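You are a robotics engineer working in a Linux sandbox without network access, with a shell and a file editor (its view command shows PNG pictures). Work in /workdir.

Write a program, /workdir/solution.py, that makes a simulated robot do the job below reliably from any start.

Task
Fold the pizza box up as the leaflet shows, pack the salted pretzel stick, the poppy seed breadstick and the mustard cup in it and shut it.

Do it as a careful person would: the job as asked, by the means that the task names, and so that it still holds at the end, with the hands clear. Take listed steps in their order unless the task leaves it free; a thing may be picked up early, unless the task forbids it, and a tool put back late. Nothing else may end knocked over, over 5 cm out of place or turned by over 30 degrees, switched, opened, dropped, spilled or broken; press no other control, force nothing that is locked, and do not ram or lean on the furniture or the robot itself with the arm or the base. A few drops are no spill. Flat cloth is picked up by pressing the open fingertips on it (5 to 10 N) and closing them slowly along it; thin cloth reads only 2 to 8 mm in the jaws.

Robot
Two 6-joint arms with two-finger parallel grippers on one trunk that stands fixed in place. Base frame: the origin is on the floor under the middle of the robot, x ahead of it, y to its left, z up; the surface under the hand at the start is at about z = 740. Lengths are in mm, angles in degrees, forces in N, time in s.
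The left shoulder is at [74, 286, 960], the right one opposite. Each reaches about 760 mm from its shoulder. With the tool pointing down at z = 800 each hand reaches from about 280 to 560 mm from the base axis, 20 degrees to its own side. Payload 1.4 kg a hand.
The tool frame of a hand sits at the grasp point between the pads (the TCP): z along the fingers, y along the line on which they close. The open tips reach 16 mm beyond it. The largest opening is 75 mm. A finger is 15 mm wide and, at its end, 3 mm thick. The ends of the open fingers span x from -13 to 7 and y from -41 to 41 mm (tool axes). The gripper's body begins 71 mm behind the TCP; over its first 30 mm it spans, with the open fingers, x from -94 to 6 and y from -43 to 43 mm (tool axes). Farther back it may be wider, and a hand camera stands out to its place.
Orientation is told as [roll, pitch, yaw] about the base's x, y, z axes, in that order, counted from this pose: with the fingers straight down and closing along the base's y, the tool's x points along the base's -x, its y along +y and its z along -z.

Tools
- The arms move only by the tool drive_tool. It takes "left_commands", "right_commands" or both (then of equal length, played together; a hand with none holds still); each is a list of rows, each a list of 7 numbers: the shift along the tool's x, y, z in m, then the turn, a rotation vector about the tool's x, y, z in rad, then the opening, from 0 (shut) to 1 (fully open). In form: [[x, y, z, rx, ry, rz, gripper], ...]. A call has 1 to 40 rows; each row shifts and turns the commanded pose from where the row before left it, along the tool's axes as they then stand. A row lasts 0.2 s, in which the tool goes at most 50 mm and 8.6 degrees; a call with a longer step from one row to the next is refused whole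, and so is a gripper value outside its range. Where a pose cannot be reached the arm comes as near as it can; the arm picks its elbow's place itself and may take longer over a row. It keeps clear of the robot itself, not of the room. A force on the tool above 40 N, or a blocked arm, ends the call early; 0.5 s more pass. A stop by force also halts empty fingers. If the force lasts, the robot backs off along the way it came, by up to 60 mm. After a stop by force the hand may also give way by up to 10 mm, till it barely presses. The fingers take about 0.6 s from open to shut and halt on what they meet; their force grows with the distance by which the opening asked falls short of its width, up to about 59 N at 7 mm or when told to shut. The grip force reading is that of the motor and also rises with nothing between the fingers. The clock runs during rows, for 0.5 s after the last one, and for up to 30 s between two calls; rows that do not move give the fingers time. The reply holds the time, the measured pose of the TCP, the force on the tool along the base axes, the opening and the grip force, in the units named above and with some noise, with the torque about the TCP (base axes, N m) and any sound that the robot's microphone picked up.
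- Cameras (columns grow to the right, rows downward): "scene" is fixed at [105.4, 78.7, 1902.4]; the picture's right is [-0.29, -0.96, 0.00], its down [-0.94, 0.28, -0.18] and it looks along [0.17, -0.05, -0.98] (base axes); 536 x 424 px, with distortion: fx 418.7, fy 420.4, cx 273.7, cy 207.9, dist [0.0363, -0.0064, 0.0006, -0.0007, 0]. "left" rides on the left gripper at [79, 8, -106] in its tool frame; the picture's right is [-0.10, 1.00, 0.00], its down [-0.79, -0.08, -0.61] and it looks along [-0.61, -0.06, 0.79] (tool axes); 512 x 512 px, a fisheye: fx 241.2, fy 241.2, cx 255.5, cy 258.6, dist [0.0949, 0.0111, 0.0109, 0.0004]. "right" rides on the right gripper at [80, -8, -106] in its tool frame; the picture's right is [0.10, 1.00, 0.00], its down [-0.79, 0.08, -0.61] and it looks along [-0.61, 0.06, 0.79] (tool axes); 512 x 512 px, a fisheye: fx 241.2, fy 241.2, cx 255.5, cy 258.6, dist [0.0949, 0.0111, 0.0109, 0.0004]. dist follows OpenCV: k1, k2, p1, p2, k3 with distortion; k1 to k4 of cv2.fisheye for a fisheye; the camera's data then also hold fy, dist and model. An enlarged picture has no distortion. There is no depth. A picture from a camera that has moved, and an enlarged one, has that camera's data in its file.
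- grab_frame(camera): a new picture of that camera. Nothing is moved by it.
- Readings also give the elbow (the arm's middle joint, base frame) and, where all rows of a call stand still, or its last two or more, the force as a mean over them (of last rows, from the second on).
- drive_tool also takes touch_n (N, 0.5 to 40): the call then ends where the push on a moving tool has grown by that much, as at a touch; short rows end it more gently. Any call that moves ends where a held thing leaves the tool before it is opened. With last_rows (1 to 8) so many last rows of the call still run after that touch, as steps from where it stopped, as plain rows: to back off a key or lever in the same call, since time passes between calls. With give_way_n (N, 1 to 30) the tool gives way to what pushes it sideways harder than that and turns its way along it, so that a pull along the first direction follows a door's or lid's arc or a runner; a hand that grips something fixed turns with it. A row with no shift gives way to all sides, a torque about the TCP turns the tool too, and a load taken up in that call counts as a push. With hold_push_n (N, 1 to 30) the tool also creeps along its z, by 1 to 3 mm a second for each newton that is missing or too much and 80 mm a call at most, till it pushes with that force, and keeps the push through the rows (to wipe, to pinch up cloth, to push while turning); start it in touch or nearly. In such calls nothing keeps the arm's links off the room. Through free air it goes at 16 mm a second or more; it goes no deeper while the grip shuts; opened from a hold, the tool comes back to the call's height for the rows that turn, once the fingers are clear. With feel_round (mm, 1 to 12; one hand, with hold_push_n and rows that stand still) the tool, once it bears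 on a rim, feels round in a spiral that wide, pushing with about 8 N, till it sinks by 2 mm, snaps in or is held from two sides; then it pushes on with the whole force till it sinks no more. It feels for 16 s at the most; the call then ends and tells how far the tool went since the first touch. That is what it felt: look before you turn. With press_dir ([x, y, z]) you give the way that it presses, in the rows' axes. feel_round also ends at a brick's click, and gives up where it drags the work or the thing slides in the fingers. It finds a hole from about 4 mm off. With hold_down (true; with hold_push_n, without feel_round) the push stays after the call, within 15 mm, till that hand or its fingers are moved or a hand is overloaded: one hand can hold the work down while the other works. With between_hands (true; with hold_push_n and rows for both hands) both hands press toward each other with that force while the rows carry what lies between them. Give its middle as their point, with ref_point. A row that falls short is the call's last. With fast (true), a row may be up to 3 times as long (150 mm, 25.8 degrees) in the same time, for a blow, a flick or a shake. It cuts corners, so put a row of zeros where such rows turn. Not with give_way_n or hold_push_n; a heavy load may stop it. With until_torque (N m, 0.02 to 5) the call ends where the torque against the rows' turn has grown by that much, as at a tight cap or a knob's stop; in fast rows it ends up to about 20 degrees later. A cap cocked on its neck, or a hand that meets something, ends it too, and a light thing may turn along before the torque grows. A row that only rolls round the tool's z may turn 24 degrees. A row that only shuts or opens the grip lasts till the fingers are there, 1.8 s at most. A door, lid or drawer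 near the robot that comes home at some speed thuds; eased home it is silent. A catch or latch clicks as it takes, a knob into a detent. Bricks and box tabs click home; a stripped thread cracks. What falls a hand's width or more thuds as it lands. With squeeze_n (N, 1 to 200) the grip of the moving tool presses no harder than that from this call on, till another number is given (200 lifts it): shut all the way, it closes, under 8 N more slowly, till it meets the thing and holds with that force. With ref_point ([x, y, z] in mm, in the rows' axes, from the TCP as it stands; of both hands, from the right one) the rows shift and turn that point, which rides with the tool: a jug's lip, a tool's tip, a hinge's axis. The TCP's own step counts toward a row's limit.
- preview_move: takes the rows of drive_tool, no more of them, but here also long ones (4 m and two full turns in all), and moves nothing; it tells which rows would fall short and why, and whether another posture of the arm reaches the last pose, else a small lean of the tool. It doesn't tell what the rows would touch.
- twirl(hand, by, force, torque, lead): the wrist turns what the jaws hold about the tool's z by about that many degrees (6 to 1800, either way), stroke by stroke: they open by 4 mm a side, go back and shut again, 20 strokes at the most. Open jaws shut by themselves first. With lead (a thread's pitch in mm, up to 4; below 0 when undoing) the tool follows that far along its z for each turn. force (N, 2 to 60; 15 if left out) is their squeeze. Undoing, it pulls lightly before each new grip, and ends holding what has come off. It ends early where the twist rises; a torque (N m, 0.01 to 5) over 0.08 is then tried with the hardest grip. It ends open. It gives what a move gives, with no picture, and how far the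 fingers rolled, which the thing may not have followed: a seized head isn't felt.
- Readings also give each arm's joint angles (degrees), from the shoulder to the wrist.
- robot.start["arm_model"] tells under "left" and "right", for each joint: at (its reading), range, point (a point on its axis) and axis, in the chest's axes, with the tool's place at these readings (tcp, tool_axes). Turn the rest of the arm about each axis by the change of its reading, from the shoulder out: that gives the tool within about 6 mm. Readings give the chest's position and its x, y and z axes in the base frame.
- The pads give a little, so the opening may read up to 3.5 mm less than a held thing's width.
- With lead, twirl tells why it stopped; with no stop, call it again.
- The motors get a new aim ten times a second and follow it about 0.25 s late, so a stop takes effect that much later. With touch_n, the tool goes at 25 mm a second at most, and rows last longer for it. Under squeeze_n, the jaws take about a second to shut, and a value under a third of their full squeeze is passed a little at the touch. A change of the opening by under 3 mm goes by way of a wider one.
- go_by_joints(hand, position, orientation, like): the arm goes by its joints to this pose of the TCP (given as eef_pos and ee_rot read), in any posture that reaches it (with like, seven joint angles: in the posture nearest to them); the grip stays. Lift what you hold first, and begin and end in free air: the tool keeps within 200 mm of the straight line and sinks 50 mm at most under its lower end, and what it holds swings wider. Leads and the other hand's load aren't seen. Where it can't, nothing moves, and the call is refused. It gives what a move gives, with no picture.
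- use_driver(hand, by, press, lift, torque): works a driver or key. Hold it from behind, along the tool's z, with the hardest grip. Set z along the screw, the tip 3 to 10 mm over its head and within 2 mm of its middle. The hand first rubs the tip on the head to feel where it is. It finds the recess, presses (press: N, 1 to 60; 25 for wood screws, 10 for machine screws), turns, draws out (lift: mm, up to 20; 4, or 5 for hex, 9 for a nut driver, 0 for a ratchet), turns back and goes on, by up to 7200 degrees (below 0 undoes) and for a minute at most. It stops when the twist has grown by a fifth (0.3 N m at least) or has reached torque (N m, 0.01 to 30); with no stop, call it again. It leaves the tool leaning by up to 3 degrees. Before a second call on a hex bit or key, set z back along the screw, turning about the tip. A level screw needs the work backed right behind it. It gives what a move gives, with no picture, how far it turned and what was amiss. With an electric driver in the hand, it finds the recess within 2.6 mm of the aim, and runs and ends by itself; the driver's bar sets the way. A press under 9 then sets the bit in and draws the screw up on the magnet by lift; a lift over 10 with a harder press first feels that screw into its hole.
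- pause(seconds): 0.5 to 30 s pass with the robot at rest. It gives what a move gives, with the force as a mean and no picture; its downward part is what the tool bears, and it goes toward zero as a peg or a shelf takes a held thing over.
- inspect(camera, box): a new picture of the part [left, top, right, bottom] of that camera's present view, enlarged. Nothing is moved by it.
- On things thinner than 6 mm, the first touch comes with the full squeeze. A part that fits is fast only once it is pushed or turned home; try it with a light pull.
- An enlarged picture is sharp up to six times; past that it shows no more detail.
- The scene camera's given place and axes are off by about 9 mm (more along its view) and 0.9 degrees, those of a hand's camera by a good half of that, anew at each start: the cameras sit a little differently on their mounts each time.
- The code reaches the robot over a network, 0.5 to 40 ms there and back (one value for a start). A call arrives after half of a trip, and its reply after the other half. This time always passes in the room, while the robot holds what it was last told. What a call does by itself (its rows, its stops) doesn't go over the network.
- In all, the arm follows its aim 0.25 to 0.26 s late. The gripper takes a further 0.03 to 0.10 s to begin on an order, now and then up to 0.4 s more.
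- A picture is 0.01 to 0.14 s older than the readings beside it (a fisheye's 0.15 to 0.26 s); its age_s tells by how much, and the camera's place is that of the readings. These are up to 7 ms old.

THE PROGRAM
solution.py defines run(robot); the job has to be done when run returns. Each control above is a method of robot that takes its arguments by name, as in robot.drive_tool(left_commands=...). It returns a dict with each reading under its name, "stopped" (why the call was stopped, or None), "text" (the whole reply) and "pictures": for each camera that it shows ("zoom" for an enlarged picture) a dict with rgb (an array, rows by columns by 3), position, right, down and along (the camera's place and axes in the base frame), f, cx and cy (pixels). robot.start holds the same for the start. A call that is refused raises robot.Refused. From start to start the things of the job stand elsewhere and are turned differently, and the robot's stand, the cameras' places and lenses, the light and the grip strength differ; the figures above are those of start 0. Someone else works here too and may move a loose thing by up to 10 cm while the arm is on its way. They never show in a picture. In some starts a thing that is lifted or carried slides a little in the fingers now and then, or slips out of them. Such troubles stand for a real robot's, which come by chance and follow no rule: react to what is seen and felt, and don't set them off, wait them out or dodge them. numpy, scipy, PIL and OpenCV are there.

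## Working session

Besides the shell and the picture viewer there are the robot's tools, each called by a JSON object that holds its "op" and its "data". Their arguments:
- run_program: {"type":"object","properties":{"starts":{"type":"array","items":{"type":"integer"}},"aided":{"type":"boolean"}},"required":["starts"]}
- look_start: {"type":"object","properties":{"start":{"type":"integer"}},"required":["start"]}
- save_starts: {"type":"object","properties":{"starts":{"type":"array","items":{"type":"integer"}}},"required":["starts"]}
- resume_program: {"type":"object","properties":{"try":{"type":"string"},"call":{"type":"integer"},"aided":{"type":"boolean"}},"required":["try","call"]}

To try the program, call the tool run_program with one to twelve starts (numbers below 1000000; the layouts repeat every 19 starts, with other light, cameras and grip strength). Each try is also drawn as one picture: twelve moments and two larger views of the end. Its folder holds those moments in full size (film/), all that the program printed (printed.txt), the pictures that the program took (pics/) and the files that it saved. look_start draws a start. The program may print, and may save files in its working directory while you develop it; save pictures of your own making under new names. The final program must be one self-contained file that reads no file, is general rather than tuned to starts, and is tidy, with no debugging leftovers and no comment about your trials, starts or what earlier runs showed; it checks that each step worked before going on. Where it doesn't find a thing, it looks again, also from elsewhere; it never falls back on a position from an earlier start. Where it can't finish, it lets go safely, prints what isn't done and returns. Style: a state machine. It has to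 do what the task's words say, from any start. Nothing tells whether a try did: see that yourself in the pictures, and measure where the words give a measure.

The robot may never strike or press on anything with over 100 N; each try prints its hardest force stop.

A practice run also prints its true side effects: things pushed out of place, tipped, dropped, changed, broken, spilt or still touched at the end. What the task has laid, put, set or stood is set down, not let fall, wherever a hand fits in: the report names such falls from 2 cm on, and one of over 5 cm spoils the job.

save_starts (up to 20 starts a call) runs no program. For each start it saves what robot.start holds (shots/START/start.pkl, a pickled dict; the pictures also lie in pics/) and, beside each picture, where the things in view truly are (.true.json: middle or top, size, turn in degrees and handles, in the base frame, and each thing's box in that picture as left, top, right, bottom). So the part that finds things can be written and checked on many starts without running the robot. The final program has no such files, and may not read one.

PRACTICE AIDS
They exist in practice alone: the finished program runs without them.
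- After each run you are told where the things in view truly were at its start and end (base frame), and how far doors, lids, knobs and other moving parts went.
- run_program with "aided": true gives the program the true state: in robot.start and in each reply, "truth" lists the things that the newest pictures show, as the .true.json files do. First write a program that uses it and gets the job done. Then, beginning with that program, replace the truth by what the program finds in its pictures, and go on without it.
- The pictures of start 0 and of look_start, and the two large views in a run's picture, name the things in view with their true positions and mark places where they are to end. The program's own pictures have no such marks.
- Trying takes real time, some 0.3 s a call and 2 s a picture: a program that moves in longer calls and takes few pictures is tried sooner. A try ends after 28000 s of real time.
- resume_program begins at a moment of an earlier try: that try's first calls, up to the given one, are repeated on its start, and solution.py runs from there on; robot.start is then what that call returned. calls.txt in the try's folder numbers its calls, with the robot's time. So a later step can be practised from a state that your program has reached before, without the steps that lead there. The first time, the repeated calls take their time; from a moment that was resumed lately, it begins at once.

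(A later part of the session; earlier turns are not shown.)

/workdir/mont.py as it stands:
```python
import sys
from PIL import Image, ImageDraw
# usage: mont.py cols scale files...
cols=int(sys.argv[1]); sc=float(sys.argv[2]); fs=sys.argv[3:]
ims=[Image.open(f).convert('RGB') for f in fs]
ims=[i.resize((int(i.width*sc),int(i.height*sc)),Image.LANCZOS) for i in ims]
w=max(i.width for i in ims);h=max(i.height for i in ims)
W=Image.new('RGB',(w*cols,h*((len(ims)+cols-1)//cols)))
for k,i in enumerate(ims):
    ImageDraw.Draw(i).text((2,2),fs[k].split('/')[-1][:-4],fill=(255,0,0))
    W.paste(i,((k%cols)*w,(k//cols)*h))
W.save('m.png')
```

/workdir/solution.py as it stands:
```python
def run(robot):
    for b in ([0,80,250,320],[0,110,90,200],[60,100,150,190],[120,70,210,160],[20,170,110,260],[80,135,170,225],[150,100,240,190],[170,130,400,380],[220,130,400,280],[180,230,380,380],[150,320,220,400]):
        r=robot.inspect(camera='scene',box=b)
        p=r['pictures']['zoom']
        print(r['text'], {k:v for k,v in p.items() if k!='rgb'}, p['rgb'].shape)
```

View /workdir/m.png

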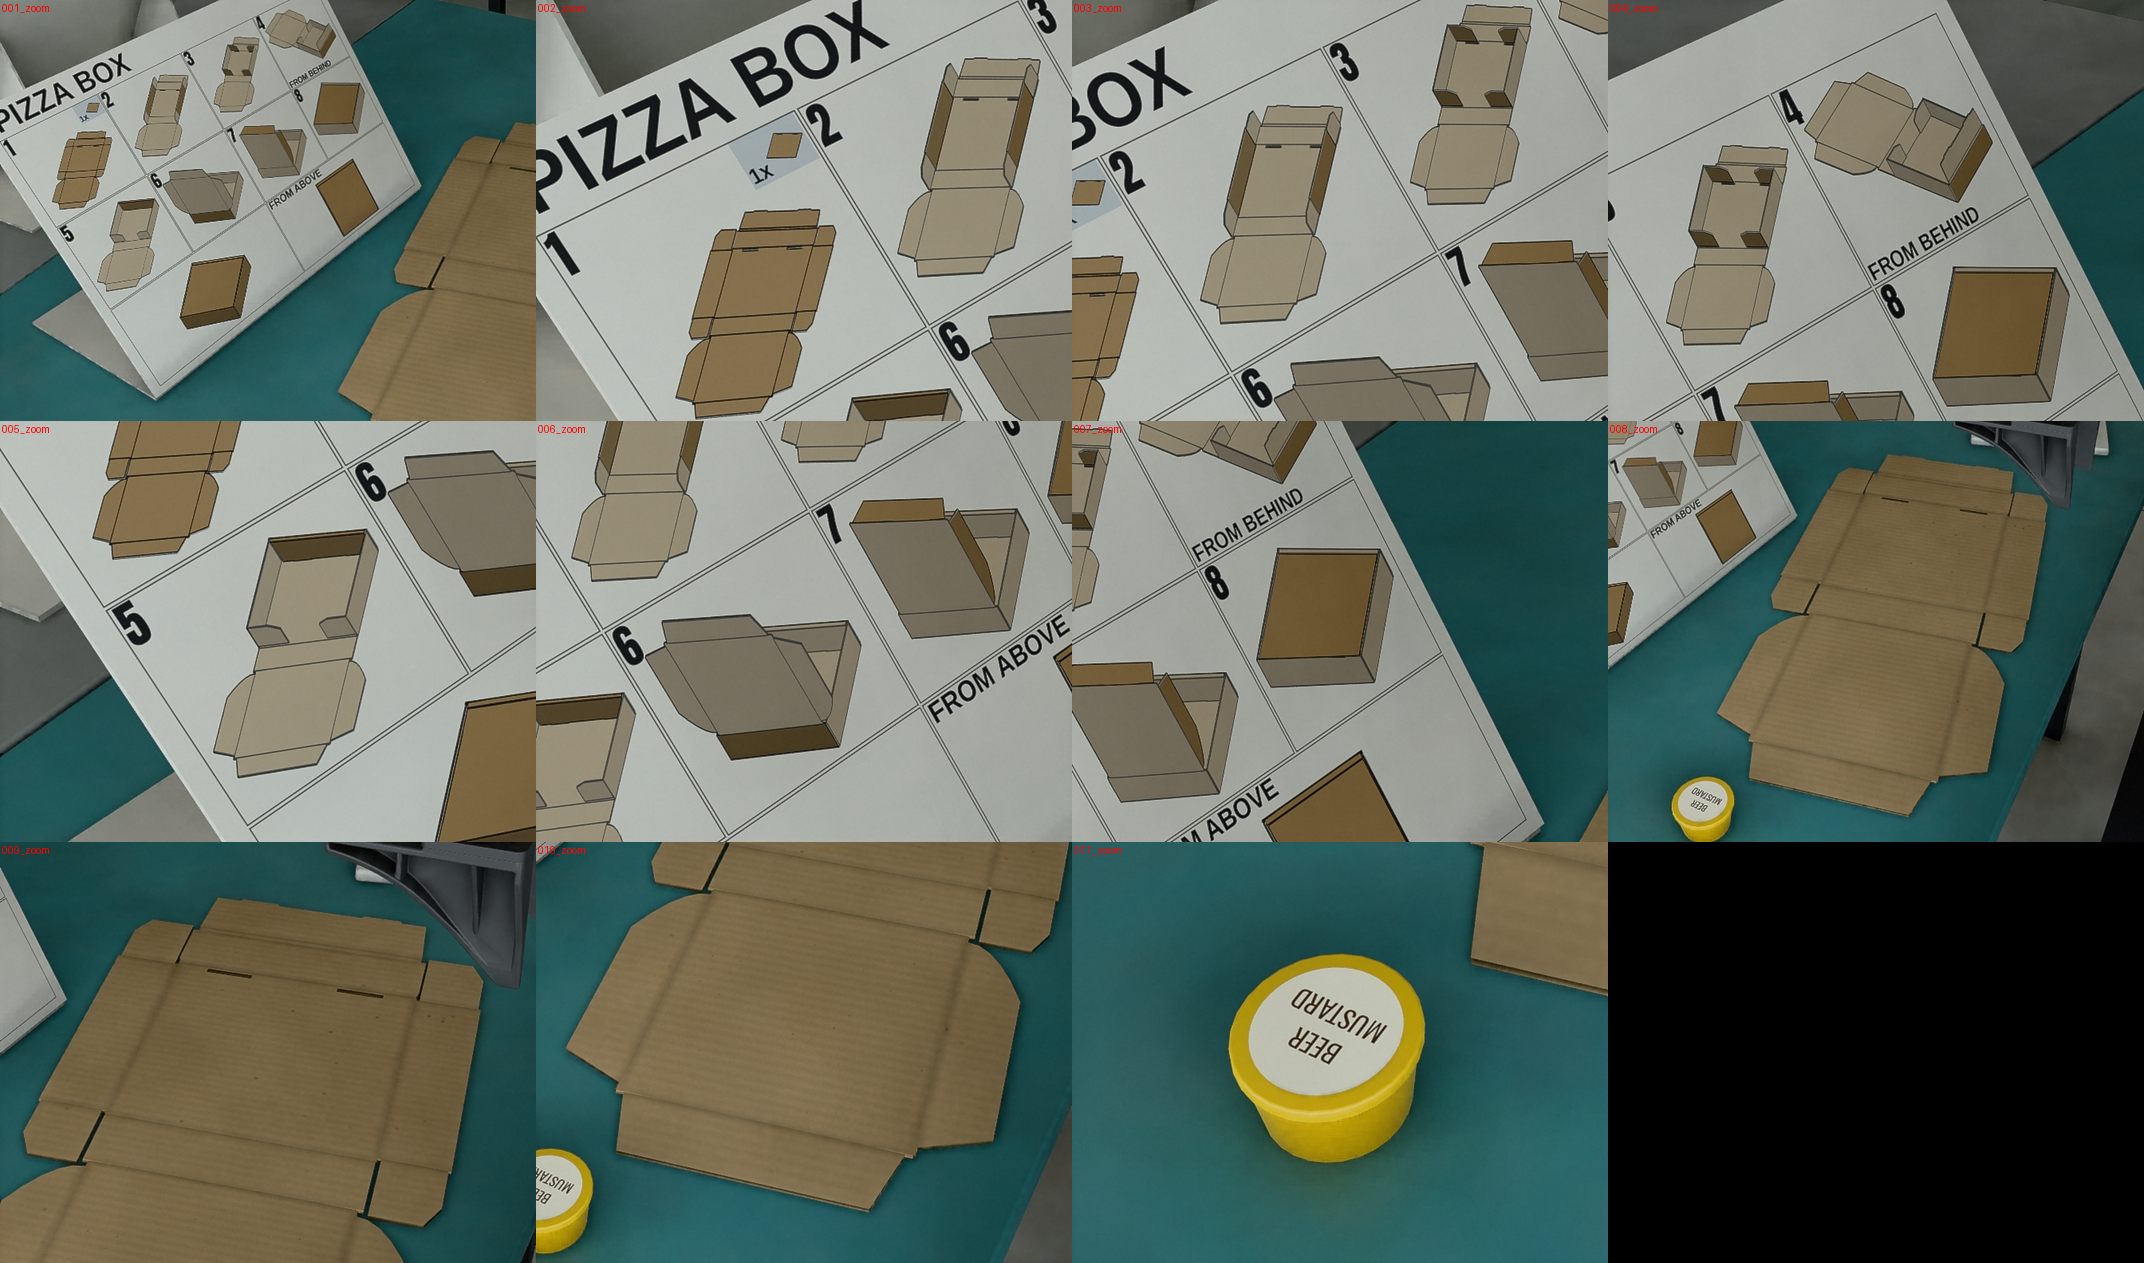

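```bash
cd /workdir; cat > t.py <<'E'
import pickle,json,glob,numpy as np,collections
np.set_printoptions(precision=1,suppress=True)
acc=collections.defaultdict(list)
for i in range(19):
    th={}
    for c in ['scene','left','right']:
        for t in json.load(open(f'shots/{i}/pics/000_{c}.true.json'))['things']: th[t['name']]=t
    b=th['pizza box'];c=np.array(b['centre'])
    if 'pizza box lid' not in th or 'pizza box front wall' not in th: continue
    d=np.array(th['pizza box lid']['centre'])-np.array(th['pizza box front wall']['centre'])
    a=np.arctan2(d[1],d[0])-np.pi/2
    R=np.array([[np.cos(a),-np.sin(a),0],[np.sin(a),np.cos(a),0],[0,0,1]])
    for n,t in th.items():
        if 'moves' in t:
            acc[n,'c'].append(R.T@(t['centre']-c));acc[n,'p'].append(R.T@(t['pivot']-c));acc[n,'a'].append(R.T@t['axis']); acc[n,'so'].append(t['shut_open'])
            for h in t.get('handles',[]): acc[n,'h'].append(R.T@(h-c))
for k in sorted(acc): print(k,np.mean(acc[k],0),np.std(acc[k],0).max().round(1),len(acc[k]))
print(set(n for i in range(19) for c in ['scene','left','right'] for n in [t['name'] for t in json.load(open(f'shots/{i}/pics/000_{c}.true.json'))['things']]))
E
python3 t.py; cat runs/002_start6/calls.txt | head -3
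```

```text
('pizza box back wall', 'a') [1. 0. 0.] 0.0 15
('pizza box back wall', 'c') [ -0.2 127.    0. ] 0.3 15
('pizza box back wall', 'p') [  0.1 101.4   0. ] 0.4 15
('pizza box back wall', 'so') [90.  0.] 0.0 15
('pizza box front wall', 'a') [-1. -0.  0.] 0.0 18
('pizza box front wall', 'c') [   0.  -127.3    0. ] 0.5 18
('pizza box front wall', 'p') [   0.  -101.6    0. ] 0.4 18
('pizza box front wall', 'so') [90.  0.] 0.0 18
('pizza box inner wall', 'a') [-1. -0.  0.] 0.0 14
('pizza box inner wall', 'c') [   0.2 -184.7    0. ] 0.5 14
('pizza box inner wall', 'h') [   0.1 -201.7    0. ] 0.5 14
('pizza box inner wall', 'p') [   0.1 -159.6    0. ] 0.5 14
('pizza box inner wall', 'so') [90.  0.] 0.0 14
('pizza box left back ear', 'a') [1. 0. 0.] 0.0 16
('pizza box left back ear', 'c') [-122.1  126.7    0. ] 0.5 16
('pizza box left back ear', 'h') [-111.7  148.5    0. ] 0.5 16
('pizza box left back ear', 'p') [-122.8   98.     0. ] 0.5 16
('pizza box left back ear', 'so') [90.  0.] 0.0 16
('pizza box left front ear', 'a') [-1. -0.  0.] 0.0 15
('pizza box left front ear', 'c') [-122.  -127.6    0. ] 0.5 15
('pizza box left front ear', 'h') [-111.8 -150.3    0. ] 0.4 15
('pizza box left front ear', 'p') [-122.7  -98.4    0. ] 0.4 15
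('pizza box left front ear', 'so') [90.  0.] 0.0 15
('pizza box left lid wing', 'a') [-0.  1.  0.] 0.0 17
('pizza box left lid wing', 'c') [-112.1  252.7    0. ] 0.5 17
('pizza box left lid wing', 'h') [-127.   264.4    0. ] 0.5 17
('pizza box left lid wing', 'p') [-92.1 249.3   0. ] 0.5 17
('pizza box left lid wing', 'so') [90.  0.] 0.0 17
('pizza box left side', 'a') [-0.  1.  0.] 0.0 15
('pizza box left side', 'c') [-122.3   -0.1    0. ] 0.4 15
('pizza box left side', 'p') [-96.6  -0.    0. ] 0.4 15
('pizza box left side', 'so') [90.  0.] 0.0 15
('pizza box lid', 'a') [1. 0. 0.] 0.0 18
('pizza box lid', 'c') [  0.  249.2   0. ] 0.4 18
('pizza box lid', 'p') [  0.  152.5   0. ] 0.5 18
('pizza box lid', 'so') [90.  0.] 0.0 18
('pizza box lid flap', 'a') [1. 0. 0.] 0.0 12
('pizza box lid flap', 'c') [ -0.  366.7   0. ] 0.5 12
('pizza box lid flap', 'h') [ -0.1 380.5   0. ] 0.4 12
('pizza box lid flap', 'p') [ -0.2 345.5   0. ] 0.4 12
('pizza box lid flap', 'so') [90.  0.] 0.0 12
('pizza box right back ear', 'a') [1. 0. 0.] 0.0 10
('pizza box right back ear', 'c') [121.9 126.6   0. ] 0.5 10
('pizza box right back ear', 'h') [117.7 148.5   0. ] 0.4 10
('pizza box right back ear', 'p') [122.8  98.1   0. ] 0.3 10
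('pizza box right back ear', 'so') [90.  0.] 0.0 10
('pizza box right front ear', 'a') [-1. -0.  0.] 0.0 6
('pizza box right front ear', 'c') [ 122.1 -127.4    0. ] 0.4 6
('pizza box right front ear', 'h') [ 118.  -150.1    0. ] 0.4 6
('pizza box right front ear', 'p') [122.8 -98.2   0. ] 0.3 6
('pizza box right front ear', 'so') [90.  0.] 0.0 6
('pizza box right lid wing', 'a') [ 0. -1.  0.] 0.0 10
('pizza box right lid wing', 'c') [112.3 252.8   0. ] 0.4 10
('pizza box right lid wing', 'h') [127.1 264.2   0. ] 0.5 10
('pizza box right lid wing', 'p') [ 92.3 249.4   0. ] 0.4 10
('pizza box right lid wing', 'so') [90.  0.] 0.0 10
('pizza box right side', 'a') [ 0. -1.  0.] 0.0 7
('pizza box right side', 'c') [122.2  -0.    0. ] 0.4 7
('pizza box right side', 'p') [96.5  0.2  0. ] 0.5 7
('pizza box right side', 'so') [90.  0.] 0.0 7
('pizza box wall top', 'a') [-1. -0.  0.] 0.0 15
('pizza box wall top', 'c') [   0.2 -156.2    0. ] 0.4 15
('pizza box wall top', 'p') [   0.1 -152.7    0. ] 0.4 15
('pizza box wall top', 'so') [90.  0.] 0.0 15
{'white serving board', 'pizza box lid flap', 'poppy seed breadstick', 'pizza box inner wall', 'pizza box', 'pizza box wall top', 'pizza box right front ear', 'pizza box right back ear', 'pizza box left lid wing', 'pizza box left side', 'pizza box front wall', 'pizza box lid', 'mustard cup', 'salted pretzel stick', 'pizza box inside', 'pizza box left back ear', 'pizza box back wall', 'pizza box right side', 'pizza box left front ear', 'pizza box right lid wing'}
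1 0.0 s inspect
2 0.1 s inspect
3 0.1 s inspect
```

View /workdir/runs/002_start6/film.png

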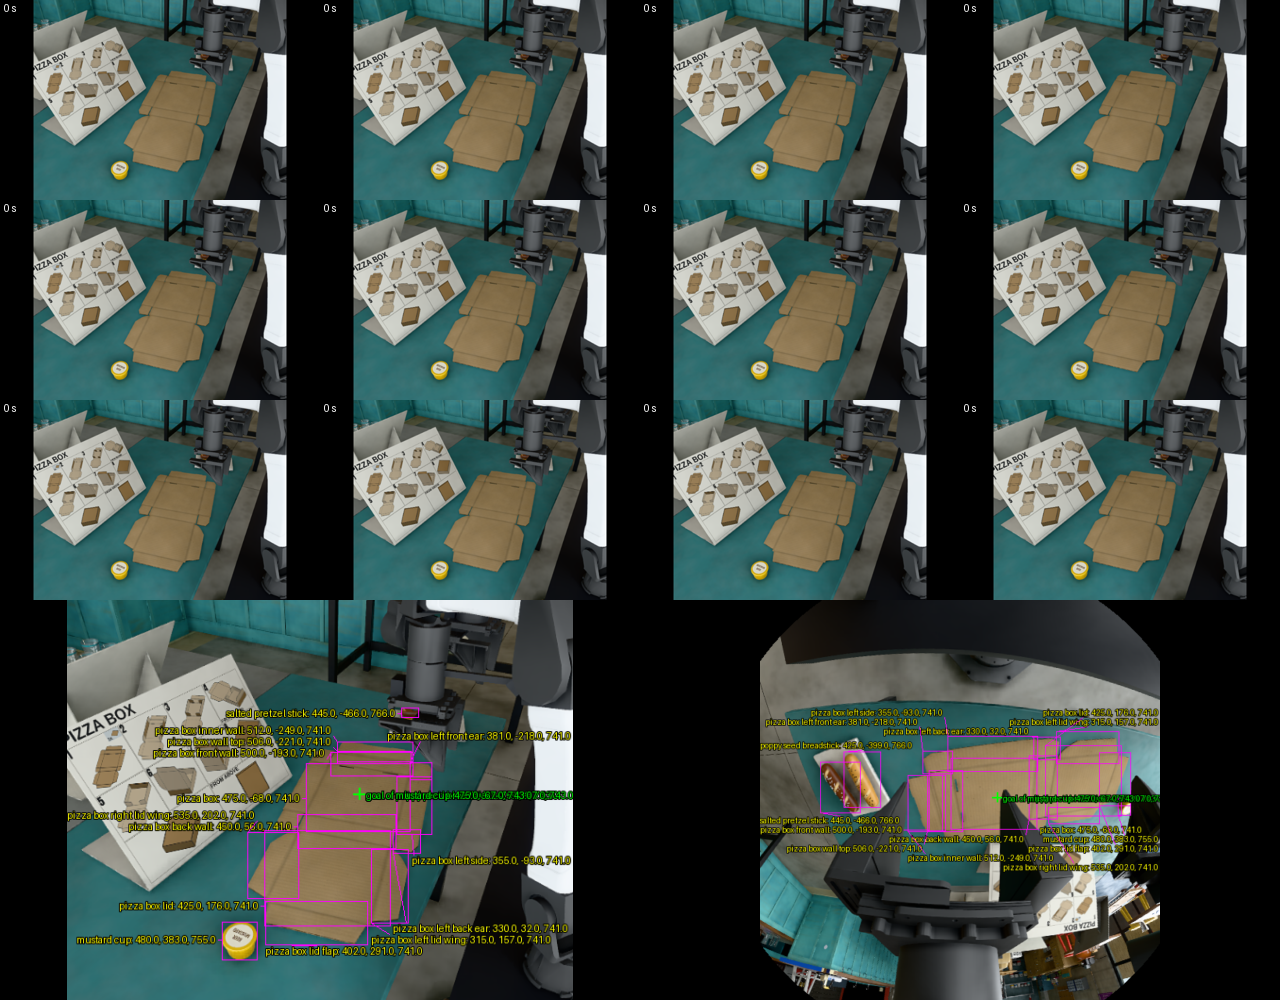

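```bash
cd /workdir; pip list 2>/dev/null | head -40; mkdir -p dev; cat > dev/lib0.py <<'E'
import numpy as np, cv2, pickle
from scipy.spatial.transform import Rotation as Rot
np.set_printoptions(precision=2,suppress=True,linewidth=160)
DOWN=np.diag([-1.,1.,-1.])
def rpy(r,p,y): return Rot.from_euler('xyz',[r,p,y],degrees=True).as_matrix()@DOWN
def read(r,h): return np.array(r[h+'_eef_pos'],float), rpy(*r[h+'_ee_rot'])
def rows_to(p0,R0,p1,R1,g,step=30,turn=7,n=None):
    p0=np.array(p0,float);p1=np.array(p1,float)
    w=Rot.from_matrix(R0.T@R1).as_rotvec()
    n=n or max(1,int(np.ceil(max(np.linalg.norm(p1-p0)/step,np.degrees(np.linalg.norm(w))/turn))))
    out=[]
    for i in range(n):
        R=R0@Rot.from_rotvec(w*i/n).as_matrix()
        out.append([*(R.T@(p1-p0)/n/1000),*(w/n),g])
    return [[float(x) for x in r] for r in out]
E
cat dev/lib0.py > solution.py; cat >> solution.py <<'E'
import time
def proj(pic,P):
    d=np.array(P)-pic['position']; z=d@pic['along']
    return np.array([pic['cx']+pic['f']*(d@pic['right'])/z,pic['cy']+pic['f']*(d@pic['down'])/z])
def run(robot):
    p,R=read(robot.start,'right'); sc=robot.start['pictures']['scene']
    first=True
    for p1,o,g in [([330,-560,900],[0,0,-20],1),([330,-560,900],[0,0,-20],0),([330,-560,900],[0,0,-65],0),([330,-560,900],[0,0,-110],0),([330,-560,900],[0,0,-110],0.6),([330,-560,900],[0,0,25],0.6),([330,-560,900],[0,0,70],0.6)]:
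        R1=rpy(*o)
        t=time.time()
        r=robot.drive_tool(right_commands=rows_to(p,R,p1,R1,g)+[[0,0,0,0,0,0,g]]*2)
        if first: print(r['text'],r.keys(),r['pictures'].keys()); first=False
        print(time.time()-t,p1,o,r['right_eef_pos'],r['right_ee_rot'],r['right_ft_force'],r['right_grip_width'],r['time'])
        p,R=np.array(p1,float),R1
        u=proj(sc,p+[0,0,40])
        t=time.time()
        robot.inspect(camera='scene',box=[int(u[0]-80),int(u[1]-65),int(u[0]+80),int(u[1]+60)])
        print(time.time()-t)
    for i in range(3):
        r=robot.drive_tool(right_commands=[[0,0,0,0,0,0,g]]*2)
        print(r['right_eef_pos'],r['right_ee_rot'],r['right_ft_force'])
    for i in range(8):
        r=robot.drive_tool(right_commands=[[0,0,-0.001,0,0,0,g]])
        print(r['right_eef_pos'],r['right_ee_rot'],r['right_ft_force'])
    for i in range(8):
        r=robot.drive_tool(right_commands=[[0,0,0.001,0,0,0,g]])
        print(r['right_eef_pos'],r['right_ee_rot'],r['right_ft_force'])
    print(r['text'])
    print(robot.preview_move(right_commands=[[0,0,0.1,0,1.0,0,g],[0.5,0,0.,0,0,0,g]]))
    robot.inspect(camera='scene',box=[int(u[0]-160),int(u[1]-180),int(u[0]+160),int(u[1]+60)])
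E
```

```text
(no output)
```

{"op": "run_program", "data": {"starts": [1]}}

```text
start 1: the program ran to its end; ended at 32 s after 35 calls; force stops 0; side effects: none; picture: runs/003_start1/film.png
truly, at the start (base frame, mm): pizza box middle [328.0, -178.0, 741.0], turned 3.0 degrees; salted pretzel stick middle [377.0, -477.0, 766.0], turned 18.0 degrees; pizza box inside top [328.0, -176.0, 743.0], turned 3.0 degrees; poppy seed breadstick middle [396.0, -544.0, 766.0], turned 13.0 degrees; mustard cup middle [423.0, 388.0, 755.0], turned -149.0 degrees; pizza box back wall middle [322.0, -51.0, 741.0], turned to -0.0 degrees (shut 90.0, open 0.0); pizza box left back ear middle [201.0, -57.0, 741.0], turned to 0.0 degrees (shut 90.0, open 0.0); pizza box lid middle [317.0, 71.0, 741.0], turned to 0.0 degrees (shut 90.0, open 0.0); pizza box left lid wing middle [204.0, 69.0, 741.0], turned to 0.0 degrees (shut 90.0, open 0.0); pizza box inner wall middle [337.0, -362.0, 741.0], turned to 0.0 degrees (shut 90.0, open 0.0); pizza box wall top middle [336.0, -334.0, 741.0], turned to -0.0 degrees (shut 90.0, open 0.0); pizza box left front ear middle [213.0, -311.0, 741.0], turned to -0.0 degrees (shut 90.0, open 0.0); pizza box front wall middle [335.0, -305.0, 741.0], turned to -0.0 degrees (shut 90.0, open 0.0); pizza box right back ear middle [444.0, -45.0, 741.0], turned to 0.0 degrees (shut 90.0, open 0.0); pizza box right lid wing middle [429.0, 80.0, 741.0], turned to 0.0 degrees (shut 90.0, open 0.0); pizza box left side middle [206.0, -184.0, 741.0], turned to 0.0 degrees (shut 90.0, open 0.0)
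truly, at the end (base frame, mm): pizza box middle [328.0, -178.0, 741.0], turned 3.0 degrees; salted pretzel stick middle [377.0, -477.0, 766.0], turned 18.0 degrees; pizza box inside top [328.0, -176.0, 743.0], turned 3.0 degrees; poppy seed breadstick middle [396.0, -544.0, 766.0], turned 13.0 degrees; mustard cup middle [423.0, 388.0, 755.0], turned -149.0 degrees; white serving board middle [386.0, -511.0, 746.0], turned -74.0 degrees; pizza box back wall middle [322.0, -51.0, 741.0], turned to -0.0 degrees (shut 90.0, open 0.0); pizza box left back ear middle [201.0, -57.0, 741.0], turned to 0.0 degrees (shut 90.0, open 0.0); pizza box lid middle [317.0, 71.0, 741.0], turned to 0.0 degrees (shut 90.0, open 0.0); pizza box left lid wing middle [204.0, 69.0, 741.0], turned to 0.0 degrees (shut 90.0, open 0.0); pizza box inner wall middle [337.0, -362.0, 741.0], turned to 0.0 degrees (shut 90.0, open 0.0); pizza box wall top middle [336.0, -334.0, 741.0], turned to -0.0 degrees (shut 90.0, open 0.0); pizza box right back ear middle [444.0, -45.0, 741.0], turned to 0.0 degrees (shut 90.0, open 0.0); pizza box right lid wing middle [429.0, 80.0, 741.0], turned to 0.0 degrees (shut 90.0, open 0.0); pizza box left side middle [206.0, -184.0, 741.0], turned to 0.0 degrees (shut 90.0, open 0.0); pizza box front wall middle [335.0, -305.0, 741.0], turned to -0.0 degrees (shut 90.0, open 0.0)
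truly, parts that move: pizza box back wall turns from 90 (shut) to 0 (open) degrees: -0 at the start, -0 to -0 on the way, -0 at the end; pizza box left back ear turns from 90 (shut) to 0 (open) degrees: 0 at the start, 0 to 0 on the way, 0 at the end; pizza box lid turns from 90 (shut) to 0 (open) degrees: 0 at the start, 0 to 0 on the way, 0 at the end; pizza box left lid wing turns from 90 (shut) to 0 (open) degrees: 0 at the start, 0 to 0 on the way, 0 at the end; pizza box inner wall turns from 90 (shut) to 0 (open) degrees: 0 at the start, 0 to 0 on the way, 0 at the end; pizza box wall top turns from 90 (shut) to 0 (open) degrees: -0 at the start, -0 to -0 on the way, -0 at the end; pizza box left front ear turns from 90 (shut) to 0 (open) degrees: -0 at the start, -0 to -0 on the way, -0 at the end; pizza box front wall turns from 90 (shut) to 0 (open) degrees: -0 at the start, -0 to -0 on the way, -0 at the end
618225098 [330, -560, 900] [0, 0, 25] [329.9, -560.7, 897.6] [0.6, 0.2, 24.5] [1.4, -2.3, -0.4] 44.6 15.4
0.770150899887085
0.9327714443206787 [330, -560, 900] [0, 0, 70] [329.8, -561.3, 899.0] [0.5, -0.2, 69.6] [1.8, -1.3, -0.2] 44.6 17.8
0.5788555145263672
[329.7, -561.2, 899.0] [0.5, -0.2, 69.6] [2.5, -2.6, 0.7]
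[329.7, -561.2, 899.0] [0.5, -0.2, 69.6] [2.8, -2.0, 0.9]
[329.7, -561.2, 899.0] [0.5, -0.2, 69.6] [1.2, -2.2, 0.4]
[329.7, -561.2, 899.0] [0.5, -0.2, 69.6] [2.4, -1.9, 0.9]
[329.1, -560.9, 899.2] [0.6, -0.2, 69.7] [0.1, -0.9, -1.3]
[329.5, -560.6, 901.4] [0.3, -0.1, 69.7] [0.6, -0.2, 0.6]
[329.0, -559.9, 901.6] [0.5, -0.2, 69.8] [1.0, 0.1, -1.5]
[328.4, -559.6, 902.2] [0.6, -0.2, 69.7] [-0.2, 0.2, -1.3]
[329.0, -559.9, 903.1] [0.5, -0.2, 69.8] [-0.5, -0.3, -1.3]
[328.7, -559.3, 903.8] [0.6, -0.2, 69.8] [-0.4, 0.6, -1.4]
[329.1, -560.4, 906.3] [0.5, -0.2, 69.7] [-1.3, 1.2, -0.9]
[329.4, -560.6, 906.3] [0.4, -0.2, 69.7] [0.4, 0.1, -0.3]
[330.0, -560.7, 906.0] [0.3, -0.2, 69.7] [-0.6, -0.3, 0.6]
[329.8, -560.5, 905.0] [0.3, -0.1, 69.8] [0.9, -1.3, 1.4]
[329.8, -560.4, 905.1] [0.3, -0.2, 69.8] [0.7, -1.8, 0.3]
[329.8, -560.6, 904.3] [0.3, -0.1, 69.8] [1.9, -1.0, 1.0]
[329.7, -561.1, 903.4] [0.1, -0.1, 69.7] [0.9, -0.4, 0.3]
[331.0, -561.0, 903.3] [0.0, 0.0, 69.8] [-3.6, 1.8, 0.0]
[330.9, -561.0, 902.6] [-0.1, 0.0, 69.8] [4.7, -4.2, 1.3]
time: 32.4
left_eef_pos: [271.0, -27.8, 952.8]
left_ee_rot: [-0.5, 0.1, -0.2]
left_ft_force: [-0.1, -0.2, 0.0]
left_wrist_torque: [0.02, 0.0, 0.01]
left_grip_width: 74.9
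left_grasp_force: 0.1
left_joint angles: [52.0, 32.6, 0.0, 68.8, 78.3, 89.6, 51.8]
left_elbow: [159.9, 172.0, 1182.9]
right_eef_pos: [330.9, -561.0, 902.6]
right_ee_rot: [-0.1, 0.0, 69.8]
right_ft_force: [4.7, -4.2, 1.3]
right_wrist_torque: [0.02, 0.1, 0.04]
right_grip_width: 44.6
right_grasp_force: 0.1
right_joint angles: [-37.5, 21.3, 0.0, 96.9, 61.7, 90.0, -107.4]
right_elbow: [152.0, -371.0, 1205.9]
right joints allow a turn about the tool's z of: [230.0, -10.0]
chest position: [-0.1, -0.1, 960.1]
chest axes: [[1.0, 0.0, 0.0], [0.0, 1.0, 0.0], [0.0, 0.0, 1.0]]
{'stopped': None, 'text': 'right hand would fall short: row 2 (row 2: joint 6 at its end (1 is at the shoulder); short by 290.0 mm and 0.0 degrees; no clear posture reaches the last pose from here)', 'right hand would fall short': 'row 2 (row 2: joint 6 at its end (1 is at the shoulder); short by 290.0 mm and 0.0 degrees; no clear posture reaches the last pose from here)', 'pictures': {}}
```

```bash
cd /workdir; d=$(ls -d runs/* | tail -1); ls $d/pics | wc -l; head -c 2500 $d/printed.txt; python3 mont.py 4 1 $d/pics/*zoom*.png
```

```text
22
time: 2.6
left_eef_pos: [271.0, -27.8, 952.9]
left_ee_rot: [-0.5, 0.1, -0.2]
left_ft_force: [0.2, -0.5, 0.8]
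left_mean force: [-0.22, 0.16, 0.1]
left_wrist_torque: [-0.02, -0.02, -0.02]
left_grip_width: 74.9
left_grasp_force: 0.0
left_joint angles: [52.0, 32.5, 0.0, 68.8, 78.3, 89.6, 51.8]
left_elbow: [159.9, 172.0, 1182.9]
right_eef_pos: [331.8, -560.2, 900.9]
right_ee_rot: [-0.1, -0.1, -19.7]
right_ft_force: [-7.7, 6.1, -2.4]
right_mean force: [-6.19, 6.1, -2.11]
right_wrist_torque: [0.03, -0.06, 0.03]
right_grip_width: 74.9
right_grasp_force: 0.1
right_joint angles: [-41.2, 33.8, 0.0, 78.7, 67.4, 90.1, -21.6]
right_elbow: [185.0, -409.9, 1179.1]
right joints allow a turn about the tool's z of: [140.0, -100.0]
chest position: [-0.1, -0.1, 960.1]
chest axes: [[1.0, 0.0, 0.0], [0.0, 1.0, 0.0], [0.0, 0.0, 1.0]] dict_keys(['stopped', 'text', 'time', 'left_eef_pos', 'left_ee_rot', 'left_ft_force', 'left_mean force', 'left_wrist_torque', 'left_grip_width', 'left_grasp_force', 'left_joint angles', 'left_elbow', 'right_eef_pos', 'right_ee_rot', 'right_ft_force', 'right_mean force', 'right_wrist_torque', 'right_grip_width', 'right_grasp_force', 'right_joint angles', 'right_elbow', "right joints allow a turn about the tool's z of", 'chest position', 'chest axes', 'pictures']) dict_keys([])
1.1209371089935303 [330, -560, 900] [0, 0, -20] [331.8, -560.2, 900.9] [-0.1, -0.1, -19.7] [-7.7, 6.1, -2.4] 74.9 2.6
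0.9288387298583984
0.750805139541626 [330, -560, 900] [0, 0, -20] [332.1, -560.7, 900.0] [-0.1, -0.2, -19.8] [1.4, -1.8, 0.2] 0.0 4.1
0.5817160606384277
1.7001373767852783 [330, -560, 900] [0, 0, -65] [331.7, -560.1, 899.5] [-0.1, 0.1, -64.5] [2.2, -2.1, 1.4] 0.0 6.5
0.8363833427429199
1.1520462036132812 [330, -560, 900] [0, 0, -110] [330.2, -559.3, 898.5] [-0.2, 0.1, -109.5] [2.2, -2.3, 0.8] 0.0 8.9
0.5509459972381592
0.7390444278717041 [330, -560, 900] [0, 0, -110] [330.4, -559.4, 898.7] [-0.2, 0.1, -109.6] [1.3, -1.4, 0.8] 44.6 10.5
0.5381591320037842
2.0515694618225098 [330, -560, 900] [0, 0, 25] [329.9, -560.7, 897.6] [0.6, 0.2, 24.5] [1.4, -2.3, -0.4] 44.6 15.4
0.770150899887085
0.9327714443206787 [330, -560, 900] [0, 0, 70] [329.8, -561.3, 899.0] [0.5, -0.2, 69.6] [1.8, -1.3, -0.2] 44.6 17.8
0.5788555145263672
[329.7, -561.2, 899.0] [0.5, -0.2, 69.6] [2.5, -2.6, 0.7]
[329.7, -561.2, 899.0] [0.5, -0.2, 69.6] [2.8, -2.0, 0.9]
[329.7, -561.2, 899.0] [0.5, -0.2, 69.6] [1.2, -2.2, 0.4]
[329.7, -561.2, 899.0] [0.5, -0.2, 69.6] [2.4, -1.9, 0.9]
[329.1, -560.9, 89
```

View /workdir/m.png

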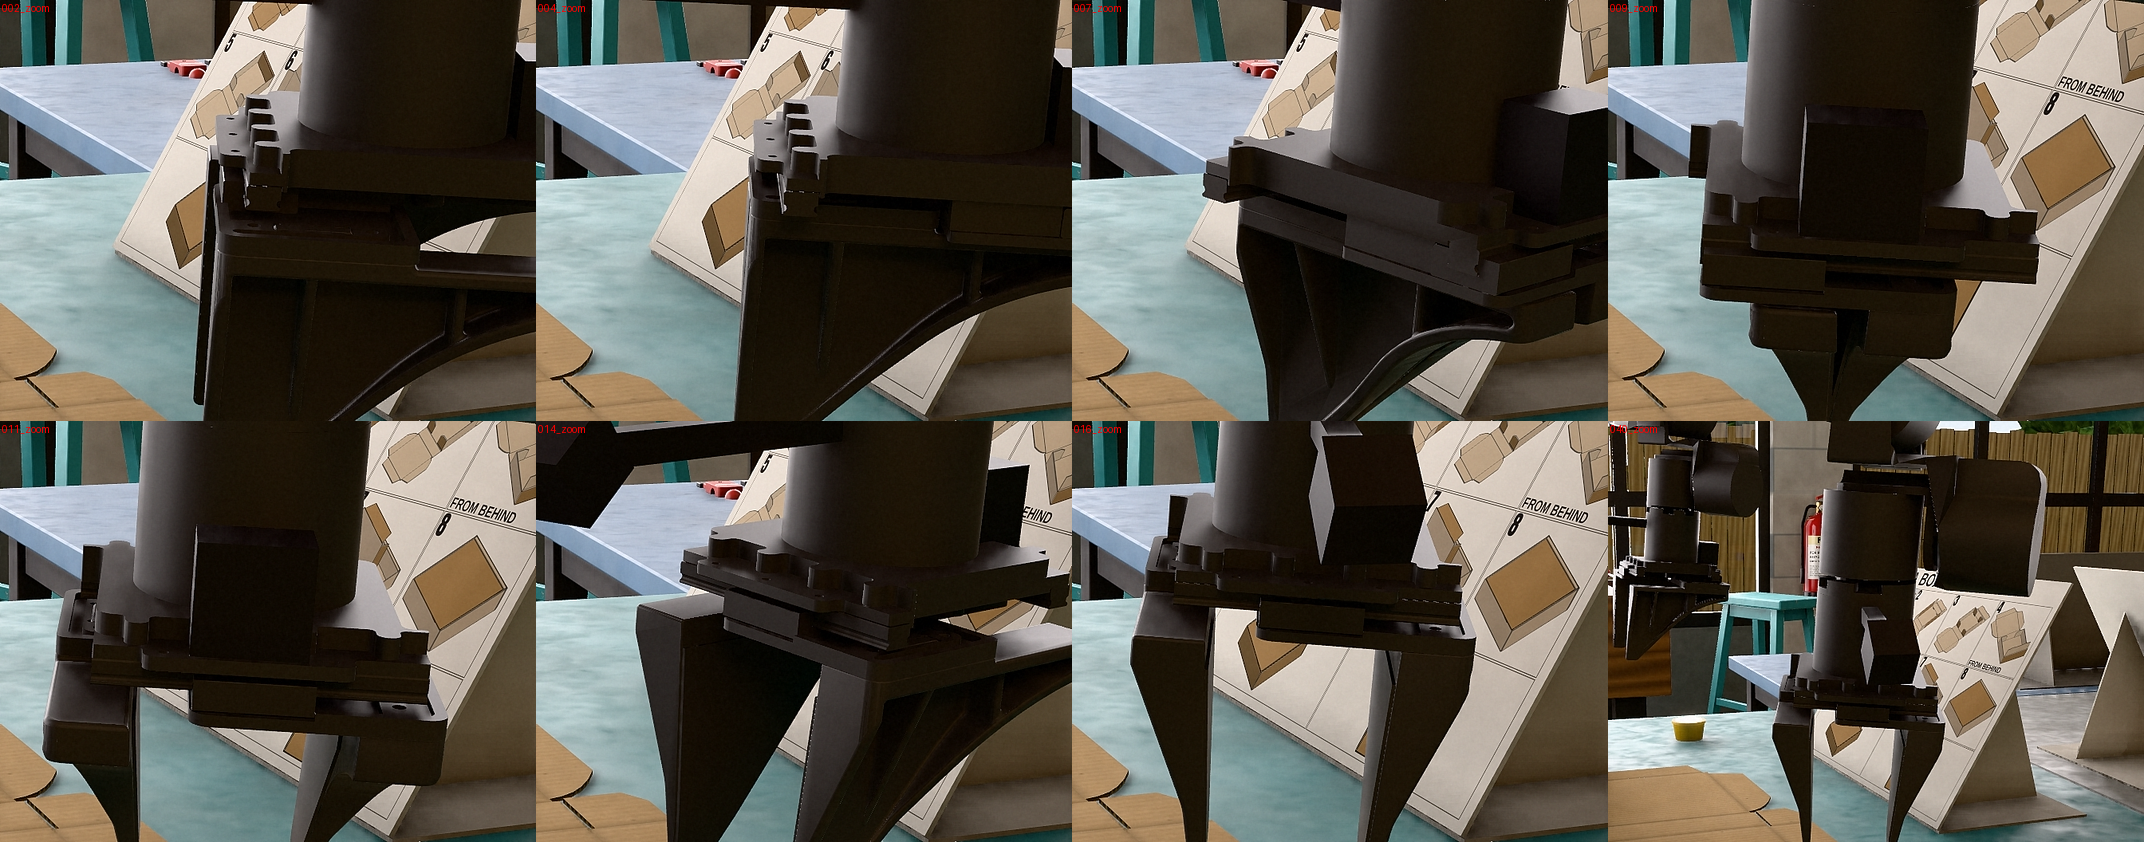

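```bash
cd /workdir; cat dev/lib0.py > solution.py; cat >> solution.py <<'E'
def proj(pic,P):
    d=np.array(P)-pic['position']; z=d@pic['along']
    return np.array([pic['cx']+pic['f']*(d@pic['right'])/z,pic['cy']+pic['f']*(d@pic['down'])/z])
def run(robot):
    p,R=read(robot.start,'right'); sc=robot.start['pictures']['scene']
    if sc['position'][2]>1500:
        r=robot.drive_tool(right_commands=rows_to(p,R,[250,-520,980],R,1))
        for b in ([110,140,370,320],[120,170,250,300],[190,170,300,300],[250,160,370,300]):
            robot.inspect(camera='scene',box=b)
        return
    for p1,o,g in [([330,-560,900],[0,0,-22],1),([330,-560,900],[0,0,-22],0),([330,-560,900],[0,0,-112],0),([330,-560,900],[0,0,68],0.),([330,-560,900],[0,0,68],1)]:
        R1=rpy(*o)
        r=robot.drive_tool(right_commands=rows_to(p,R,p1,R1,g)+[[0,0,0,0,0,0,g]]*2)
        p,R=np.array(p1,float),R1
        u=proj(sc,p+[20,0,5])
        robot.inspect(camera='scene',box=[int(u[0]-80),int(u[1]-65),int(u[0]+80),int(u[1]+60)])
        if o[2]==68: robot.grab_frame(camera='right')
    robot.inspect(camera='right',box=[150,190,350,330])
E
```

```text
(no output)
```

{"op": "run_program", "data": {"starts": [1,18], "aided": true}}

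```text
start 1: the program ran to its end; ended at 12 s after 13 calls; force stops 0; side effects: none; picture: runs/004_start1/film.png
truly, at the start (base frame, mm): pizza box middle [328.0, -178.0, 741.0], turned 3.0 degrees; salted pretzel stick middle [377.0, -477.0, 766.0], turned 18.0 degrees; pizza box inside top [328.0, -176.0, 743.0], turned 3.0 degrees; poppy seed breadstick middle [396.0, -544.0, 766.0], turned 13.0 degrees; mustard cup middle [423.0, 388.0, 755.0], turned -149.0 degrees; pizza box back wall middle [322.0, -51.0, 741.0], turned to -0.0 degrees (shut 90.0, open 0.0); pizza box left back ear middle [201.0, -57.0, 741.0], turned to 0.0 degrees (shut 90.0, open 0.0); pizza box lid middle [317.0, 71.0, 741.0], turned to 0.0 degrees (shut 90.0, open 0.0); pizza box left lid wing middle [204.0, 69.0, 741.0], turned to 0.0 degrees (shut 90.0, open 0.0); pizza box inner wall middle [337.0, -362.0, 741.0], turned to 0.0 degrees (shut 90.0, open 0.0); pizza box wall top middle [336.0, -334.0, 741.0], turned to -0.0 degrees (shut 90.0, open 0.0); pizza box left front ear middle [213.0, -311.0, 741.0], turned to -0.0 degrees (shut 90.0, open 0.0); pizza box front wall middle [335.0, -305.0, 741.0], turned to -0.0 degrees (shut 90.0, open 0.0); pizza box right back ear middle [444.0, -45.0, 741.0], turned to 0.0 degrees (shut 90.0, open 0.0); pizza box right lid wing middle [429.0, 80.0, 741.0], turned to 0.0 degrees (shut 90.0, open 0.0); pizza box left side middle [206.0, -184.0, 741.0], turned to 0.0 degrees (shut 90.0, open 0.0)
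truly, at the end (base frame, mm): pizza box middle [328.0, -178.0, 741.0], turned 3.0 degrees; salted pretzel stick middle [377.0, -477.0, 766.0], turned 18.0 degrees; pizza box inside top [328.0, -176.0, 743.0], turned 3.0 degrees; poppy seed breadstick middle [396.0, -544.0, 766.0], turned 13.0 degrees; mustard cup middle [423.0, 388.0, 755.0], turned -149.0 degrees; white serving board middle [386.0, -511.0, 746.0], turned -74.0 degrees; pizza box back wall middle [322.0, -51.0, 741.0], turned to -0.0 degrees (shut 90.0, open 0.0); pizza box left back ear middle [201.0, -57.0, 741.0], turned to 0.0 degrees (shut 90.0, open 0.0); pizza box lid middle [317.0, 71.0, 741.0], turned to 0.0 degrees (shut 90.0, open 0.0); pizza box left lid wing middle [204.0, 69.0, 741.0], turned to 0.0 degrees (shut 90.0, open 0.0); pizza box inner wall middle [337.0, -362.0, 741.0], turned to 0.0 degrees (shut 90.0, open 0.0); pizza box wall top middle [336.0, -334.0, 741.0], turned to -0.0 degrees (shut 90.0, open 0.0); pizza box right back ear middle [444.0, -45.0, 741.0], turned to 0.0 degrees (shut 90.0, open 0.0); pizza box right lid wing middle [429.0, 80.0, 741.0], turned to 0.0 degrees (shut 90.0, open 0.0); pizza box left side middle [206.0, -184.0, 741.0], turned to 0.0 degrees (shut 90.0, open 0.0); pizza box front wall middle [335.0, -305.0, 741.0], turned to -0.0 degrees (shut 90.0, open 0.0)
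truly, parts that move: pizza box back wall turns from 90 (shut) to 0 (open) degrees: -0 at the start, -0 to -0 on the way, -0 at the end; pizza box left back ear turns from 90 (shut) to 0 (open) degrees: 0 at the start, 0 to 0 on the way, 0 at the end; pizza box lid turns from 90 (shut) to 0 (open) degrees: 0 at the start, 0 to 0 on the way, 0 at the end; pizza box left lid wing turns from 90 (shut) to 0 (open) degrees: 0 at the start, 0 to 0 on the way, 0 at the end; pizza box inner wall turns from 90 (shut) to 0 (open) degrees: 0 at the start, 0 to 0 on the way, 0 at the end; pizza box wall top turns from 90 (shut) to 0 (open) degrees: -0 at the start, -0 to -0 on the way, -0 at the end; pizza box left front ear turns from 90 (shut) to 0 (open) degrees: -0 at the start, -0 to -0 on the way, -0 at the end; pizza box front wall turns from 90 (shut) to 0 (open) degrees: -0 at the start, -0 to -0 on the way, -0 at the end

start 18: the program ran to its end; ended at 3 s after 5 calls; force stops 0; side effects: none; picture: runs/004_start18/film.png
truly, at the start (base frame, mm): pizza box middle [414.0, -17.0, 741.0], turned 6.0 degrees; salted pretzel stick middle [548.0, -458.0, 766.0], turned 154.0 degrees; pizza box inside top [413.0, -15.0, 743.0], turned 6.0 degrees; poppy seed breadstick middle [581.0, -396.0, 766.0], turned 149.0 degrees; mustard cup middle [546.0, 460.0, 755.0], turned -28.0 degrees; pizza box left front ear middle [305.0, -156.0, 741.0], turned to -0.0 degrees (shut 90.0, open 0.0); pizza box inner wall middle [432.0, -200.0, 741.0], turned to 0.0 degrees (shut 90.0, open 0.0); pizza box wall top middle [429.0, -172.0, 741.0], turned to -0.0 degrees (shut 90.0, open 0.0); pizza box front wall middle [426.0, -143.0, 741.0], turned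 to -0.0 degrees (shut 90.0, open 0.0); pizza box left side middle [292.0, -29.0, 741.0], turned to 0.0 degrees (shut 90.0, open 0.0); pizza box lid flap middle [376.0, 348.0, 741.0], turned to 0.0 degrees (shut 90.0, open 0.0); pizza box right front ear middle [548.0, -131.0, 741.0], turned to -0.0 degrees (shut 90.0, open 0.0); pizza box left lid wing middle [276.0, 224.0, 741.0], turned to 0.0 degrees (shut 90.0, open 0.0); pizza box lid middle [388.0, 231.0, 741.0], turned to 0.0 degrees (shut 90.0, open 0.0); pizza box right side middle [535.0, -4.0, 741.0], turned to 0.0 degrees (shut 90.0, open 0.0); pizza box left back ear middle [279.0, 97.0, 741.0], turned to 0.0 degrees (shut 90.0, open 0.0)
truly, at the end (base frame, mm): pizza box middle [414.0, -17.0, 741.0], turned 6.0 degrees; salted pretzel stick middle [548.0, -458.0, 766.0], turned 154.0 degrees; pizza box inside top [413.0, -15.0, 743.0], turned 6.0 degrees; poppy seed breadstick middle [581.0, -396.0, 766.0], turned 149.0 degrees; mustard cup middle [546.0, 460.0, 755.0], turned -28.0 degrees; pizza box lid flap middle [376.0, 348.0, 741.0], turned to 0.0 degrees (shut 90.0, open 0.0); pizza box left lid wing middle [276.0, 224.0, 741.0], turned to 0.0 degrees (shut 90.0, open 0.0); pizza box lid middle [388.0, 231.0, 741.0], turned to 0.0 degrees (shut 90.0, open 0.0); pizza box right lid wing middle [500.0, 246.0, 741.0], turned to 0.0 degrees (shut 90.0, open 0.0); white serving board middle [565.0, -427.0, 746.0], turned 62.0 degrees; pizza box left back ear middle [279.0, 97.0, 741.0], turned to 0.0 degrees (shut 90.0, open 0.0); pizza box back wall middle [401.0, 110.0, 741.0], turned to -0.0 degrees (shut 90.0, open 0.0); pizza box left front ear middle [305.0, -156.0, 741.0], turned to -0.0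 degrees (shut 90.0, open 0.0); pizza box inner wall middle [432.0, -200.0, 741.0], turned to 0.0 degrees (shut 90.0, open 0.0)
truly, parts that move: pizza box left front ear turns from 90 (shut) to 0 (open) degrees: -0 at the start, -0 to -0 on the way, -0 at the end; pizza box inner wall turns from 90 (shut) to 0 (open) degrees: 0 at the start, 0 to 0 on the way, 0 at the end; pizza box wall top turns from 90 (shut) to 0 (open) degrees: -0 at the start, -0 to -0 on the way, -0 at the end; pizza box front wall turns from 90 (shut) to 0 (open) degrees: -0 at the start, -0 to -0 on the way, -0 at the end; pizza box left side turns from 90 (shut) to 0 (open) degrees: 0 at the start, 0 to 0 on the way, 0 at the end; pizza box lid flap turns from 90 (shut) to 0 (open) degrees: 0 at the start, 0 to 0 on the way, 0 at the end; pizza box right front ear turns from 90 (shut) to 0 (open) degrees: -0 at the start, -0 to -0 on the way, -0 at the end; pizza box left lid wing turns from 90 (shut) to 0 (open) degrees: 0 at the start, 0 to 0 on the way, 0 at the end
```

```bash
cd /workdir; d=$(ls -d runs/*start1 | tail -1); python3 mont.py 4 1 $(ls $d/pics/*.png | grep -v 000_| grep -v scene); python3 -c "
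from PIL import Image; import numpy as np
a=np.array(Image.open('m.png'))/255.; Image.fromarray((a**0.55*255).astype('uint8')).save('m.png')"; ls $d/pics; cat $d/pics/002_zoom.json; cat $d/pics/01*_zoom.json
```

```text
000_left.json
000_left.png
000_right.json
000_right.png
000_scene.json
000_scene.png
002_zoom.json
002_zoom.png
004_zoom.json
004_zoom.png
007_zoom.json
007_zoom.png
009_zoom.json
009_zoom.png
010_right.json
010_right.png
012_zoom.json
012_zoom.png
013_right.json
013_right.png
014_zoom.json
014_zoom.png
{"position": [141.0, -1021.5, 1054.0], "right": [0.9658, -0.2591, 0.0], "down": [-0.0613, -0.2286, -0.9716], "along": [0.2518, 0.9384, -0.2367], "f": 1909.3, "cx": -31.3, "cy": 125.0, "age_s": 0.09}{"position": [141.0, -1021.5, 1054.0], "right": [0.9658, -0.2591, 0.0], "down": [-0.0613, -0.2286, -0.9716], "along": [0.2518, 0.9384, -0.2367], "f": 1909.3, "cx": -31.3, "cy": 125.0, "age_s": 0.081}{"position": [405.1, -536.6, 1004.6], "right": [0.3053, -0.9522, -0.0073], "down": [-0.7517, -0.2457, 0.612], "along": [-0.5845, -0.1814, -0.7908], "f": 579.1, "cx": 271.0, "cy": 252.1, "age_s": 0.233}
```

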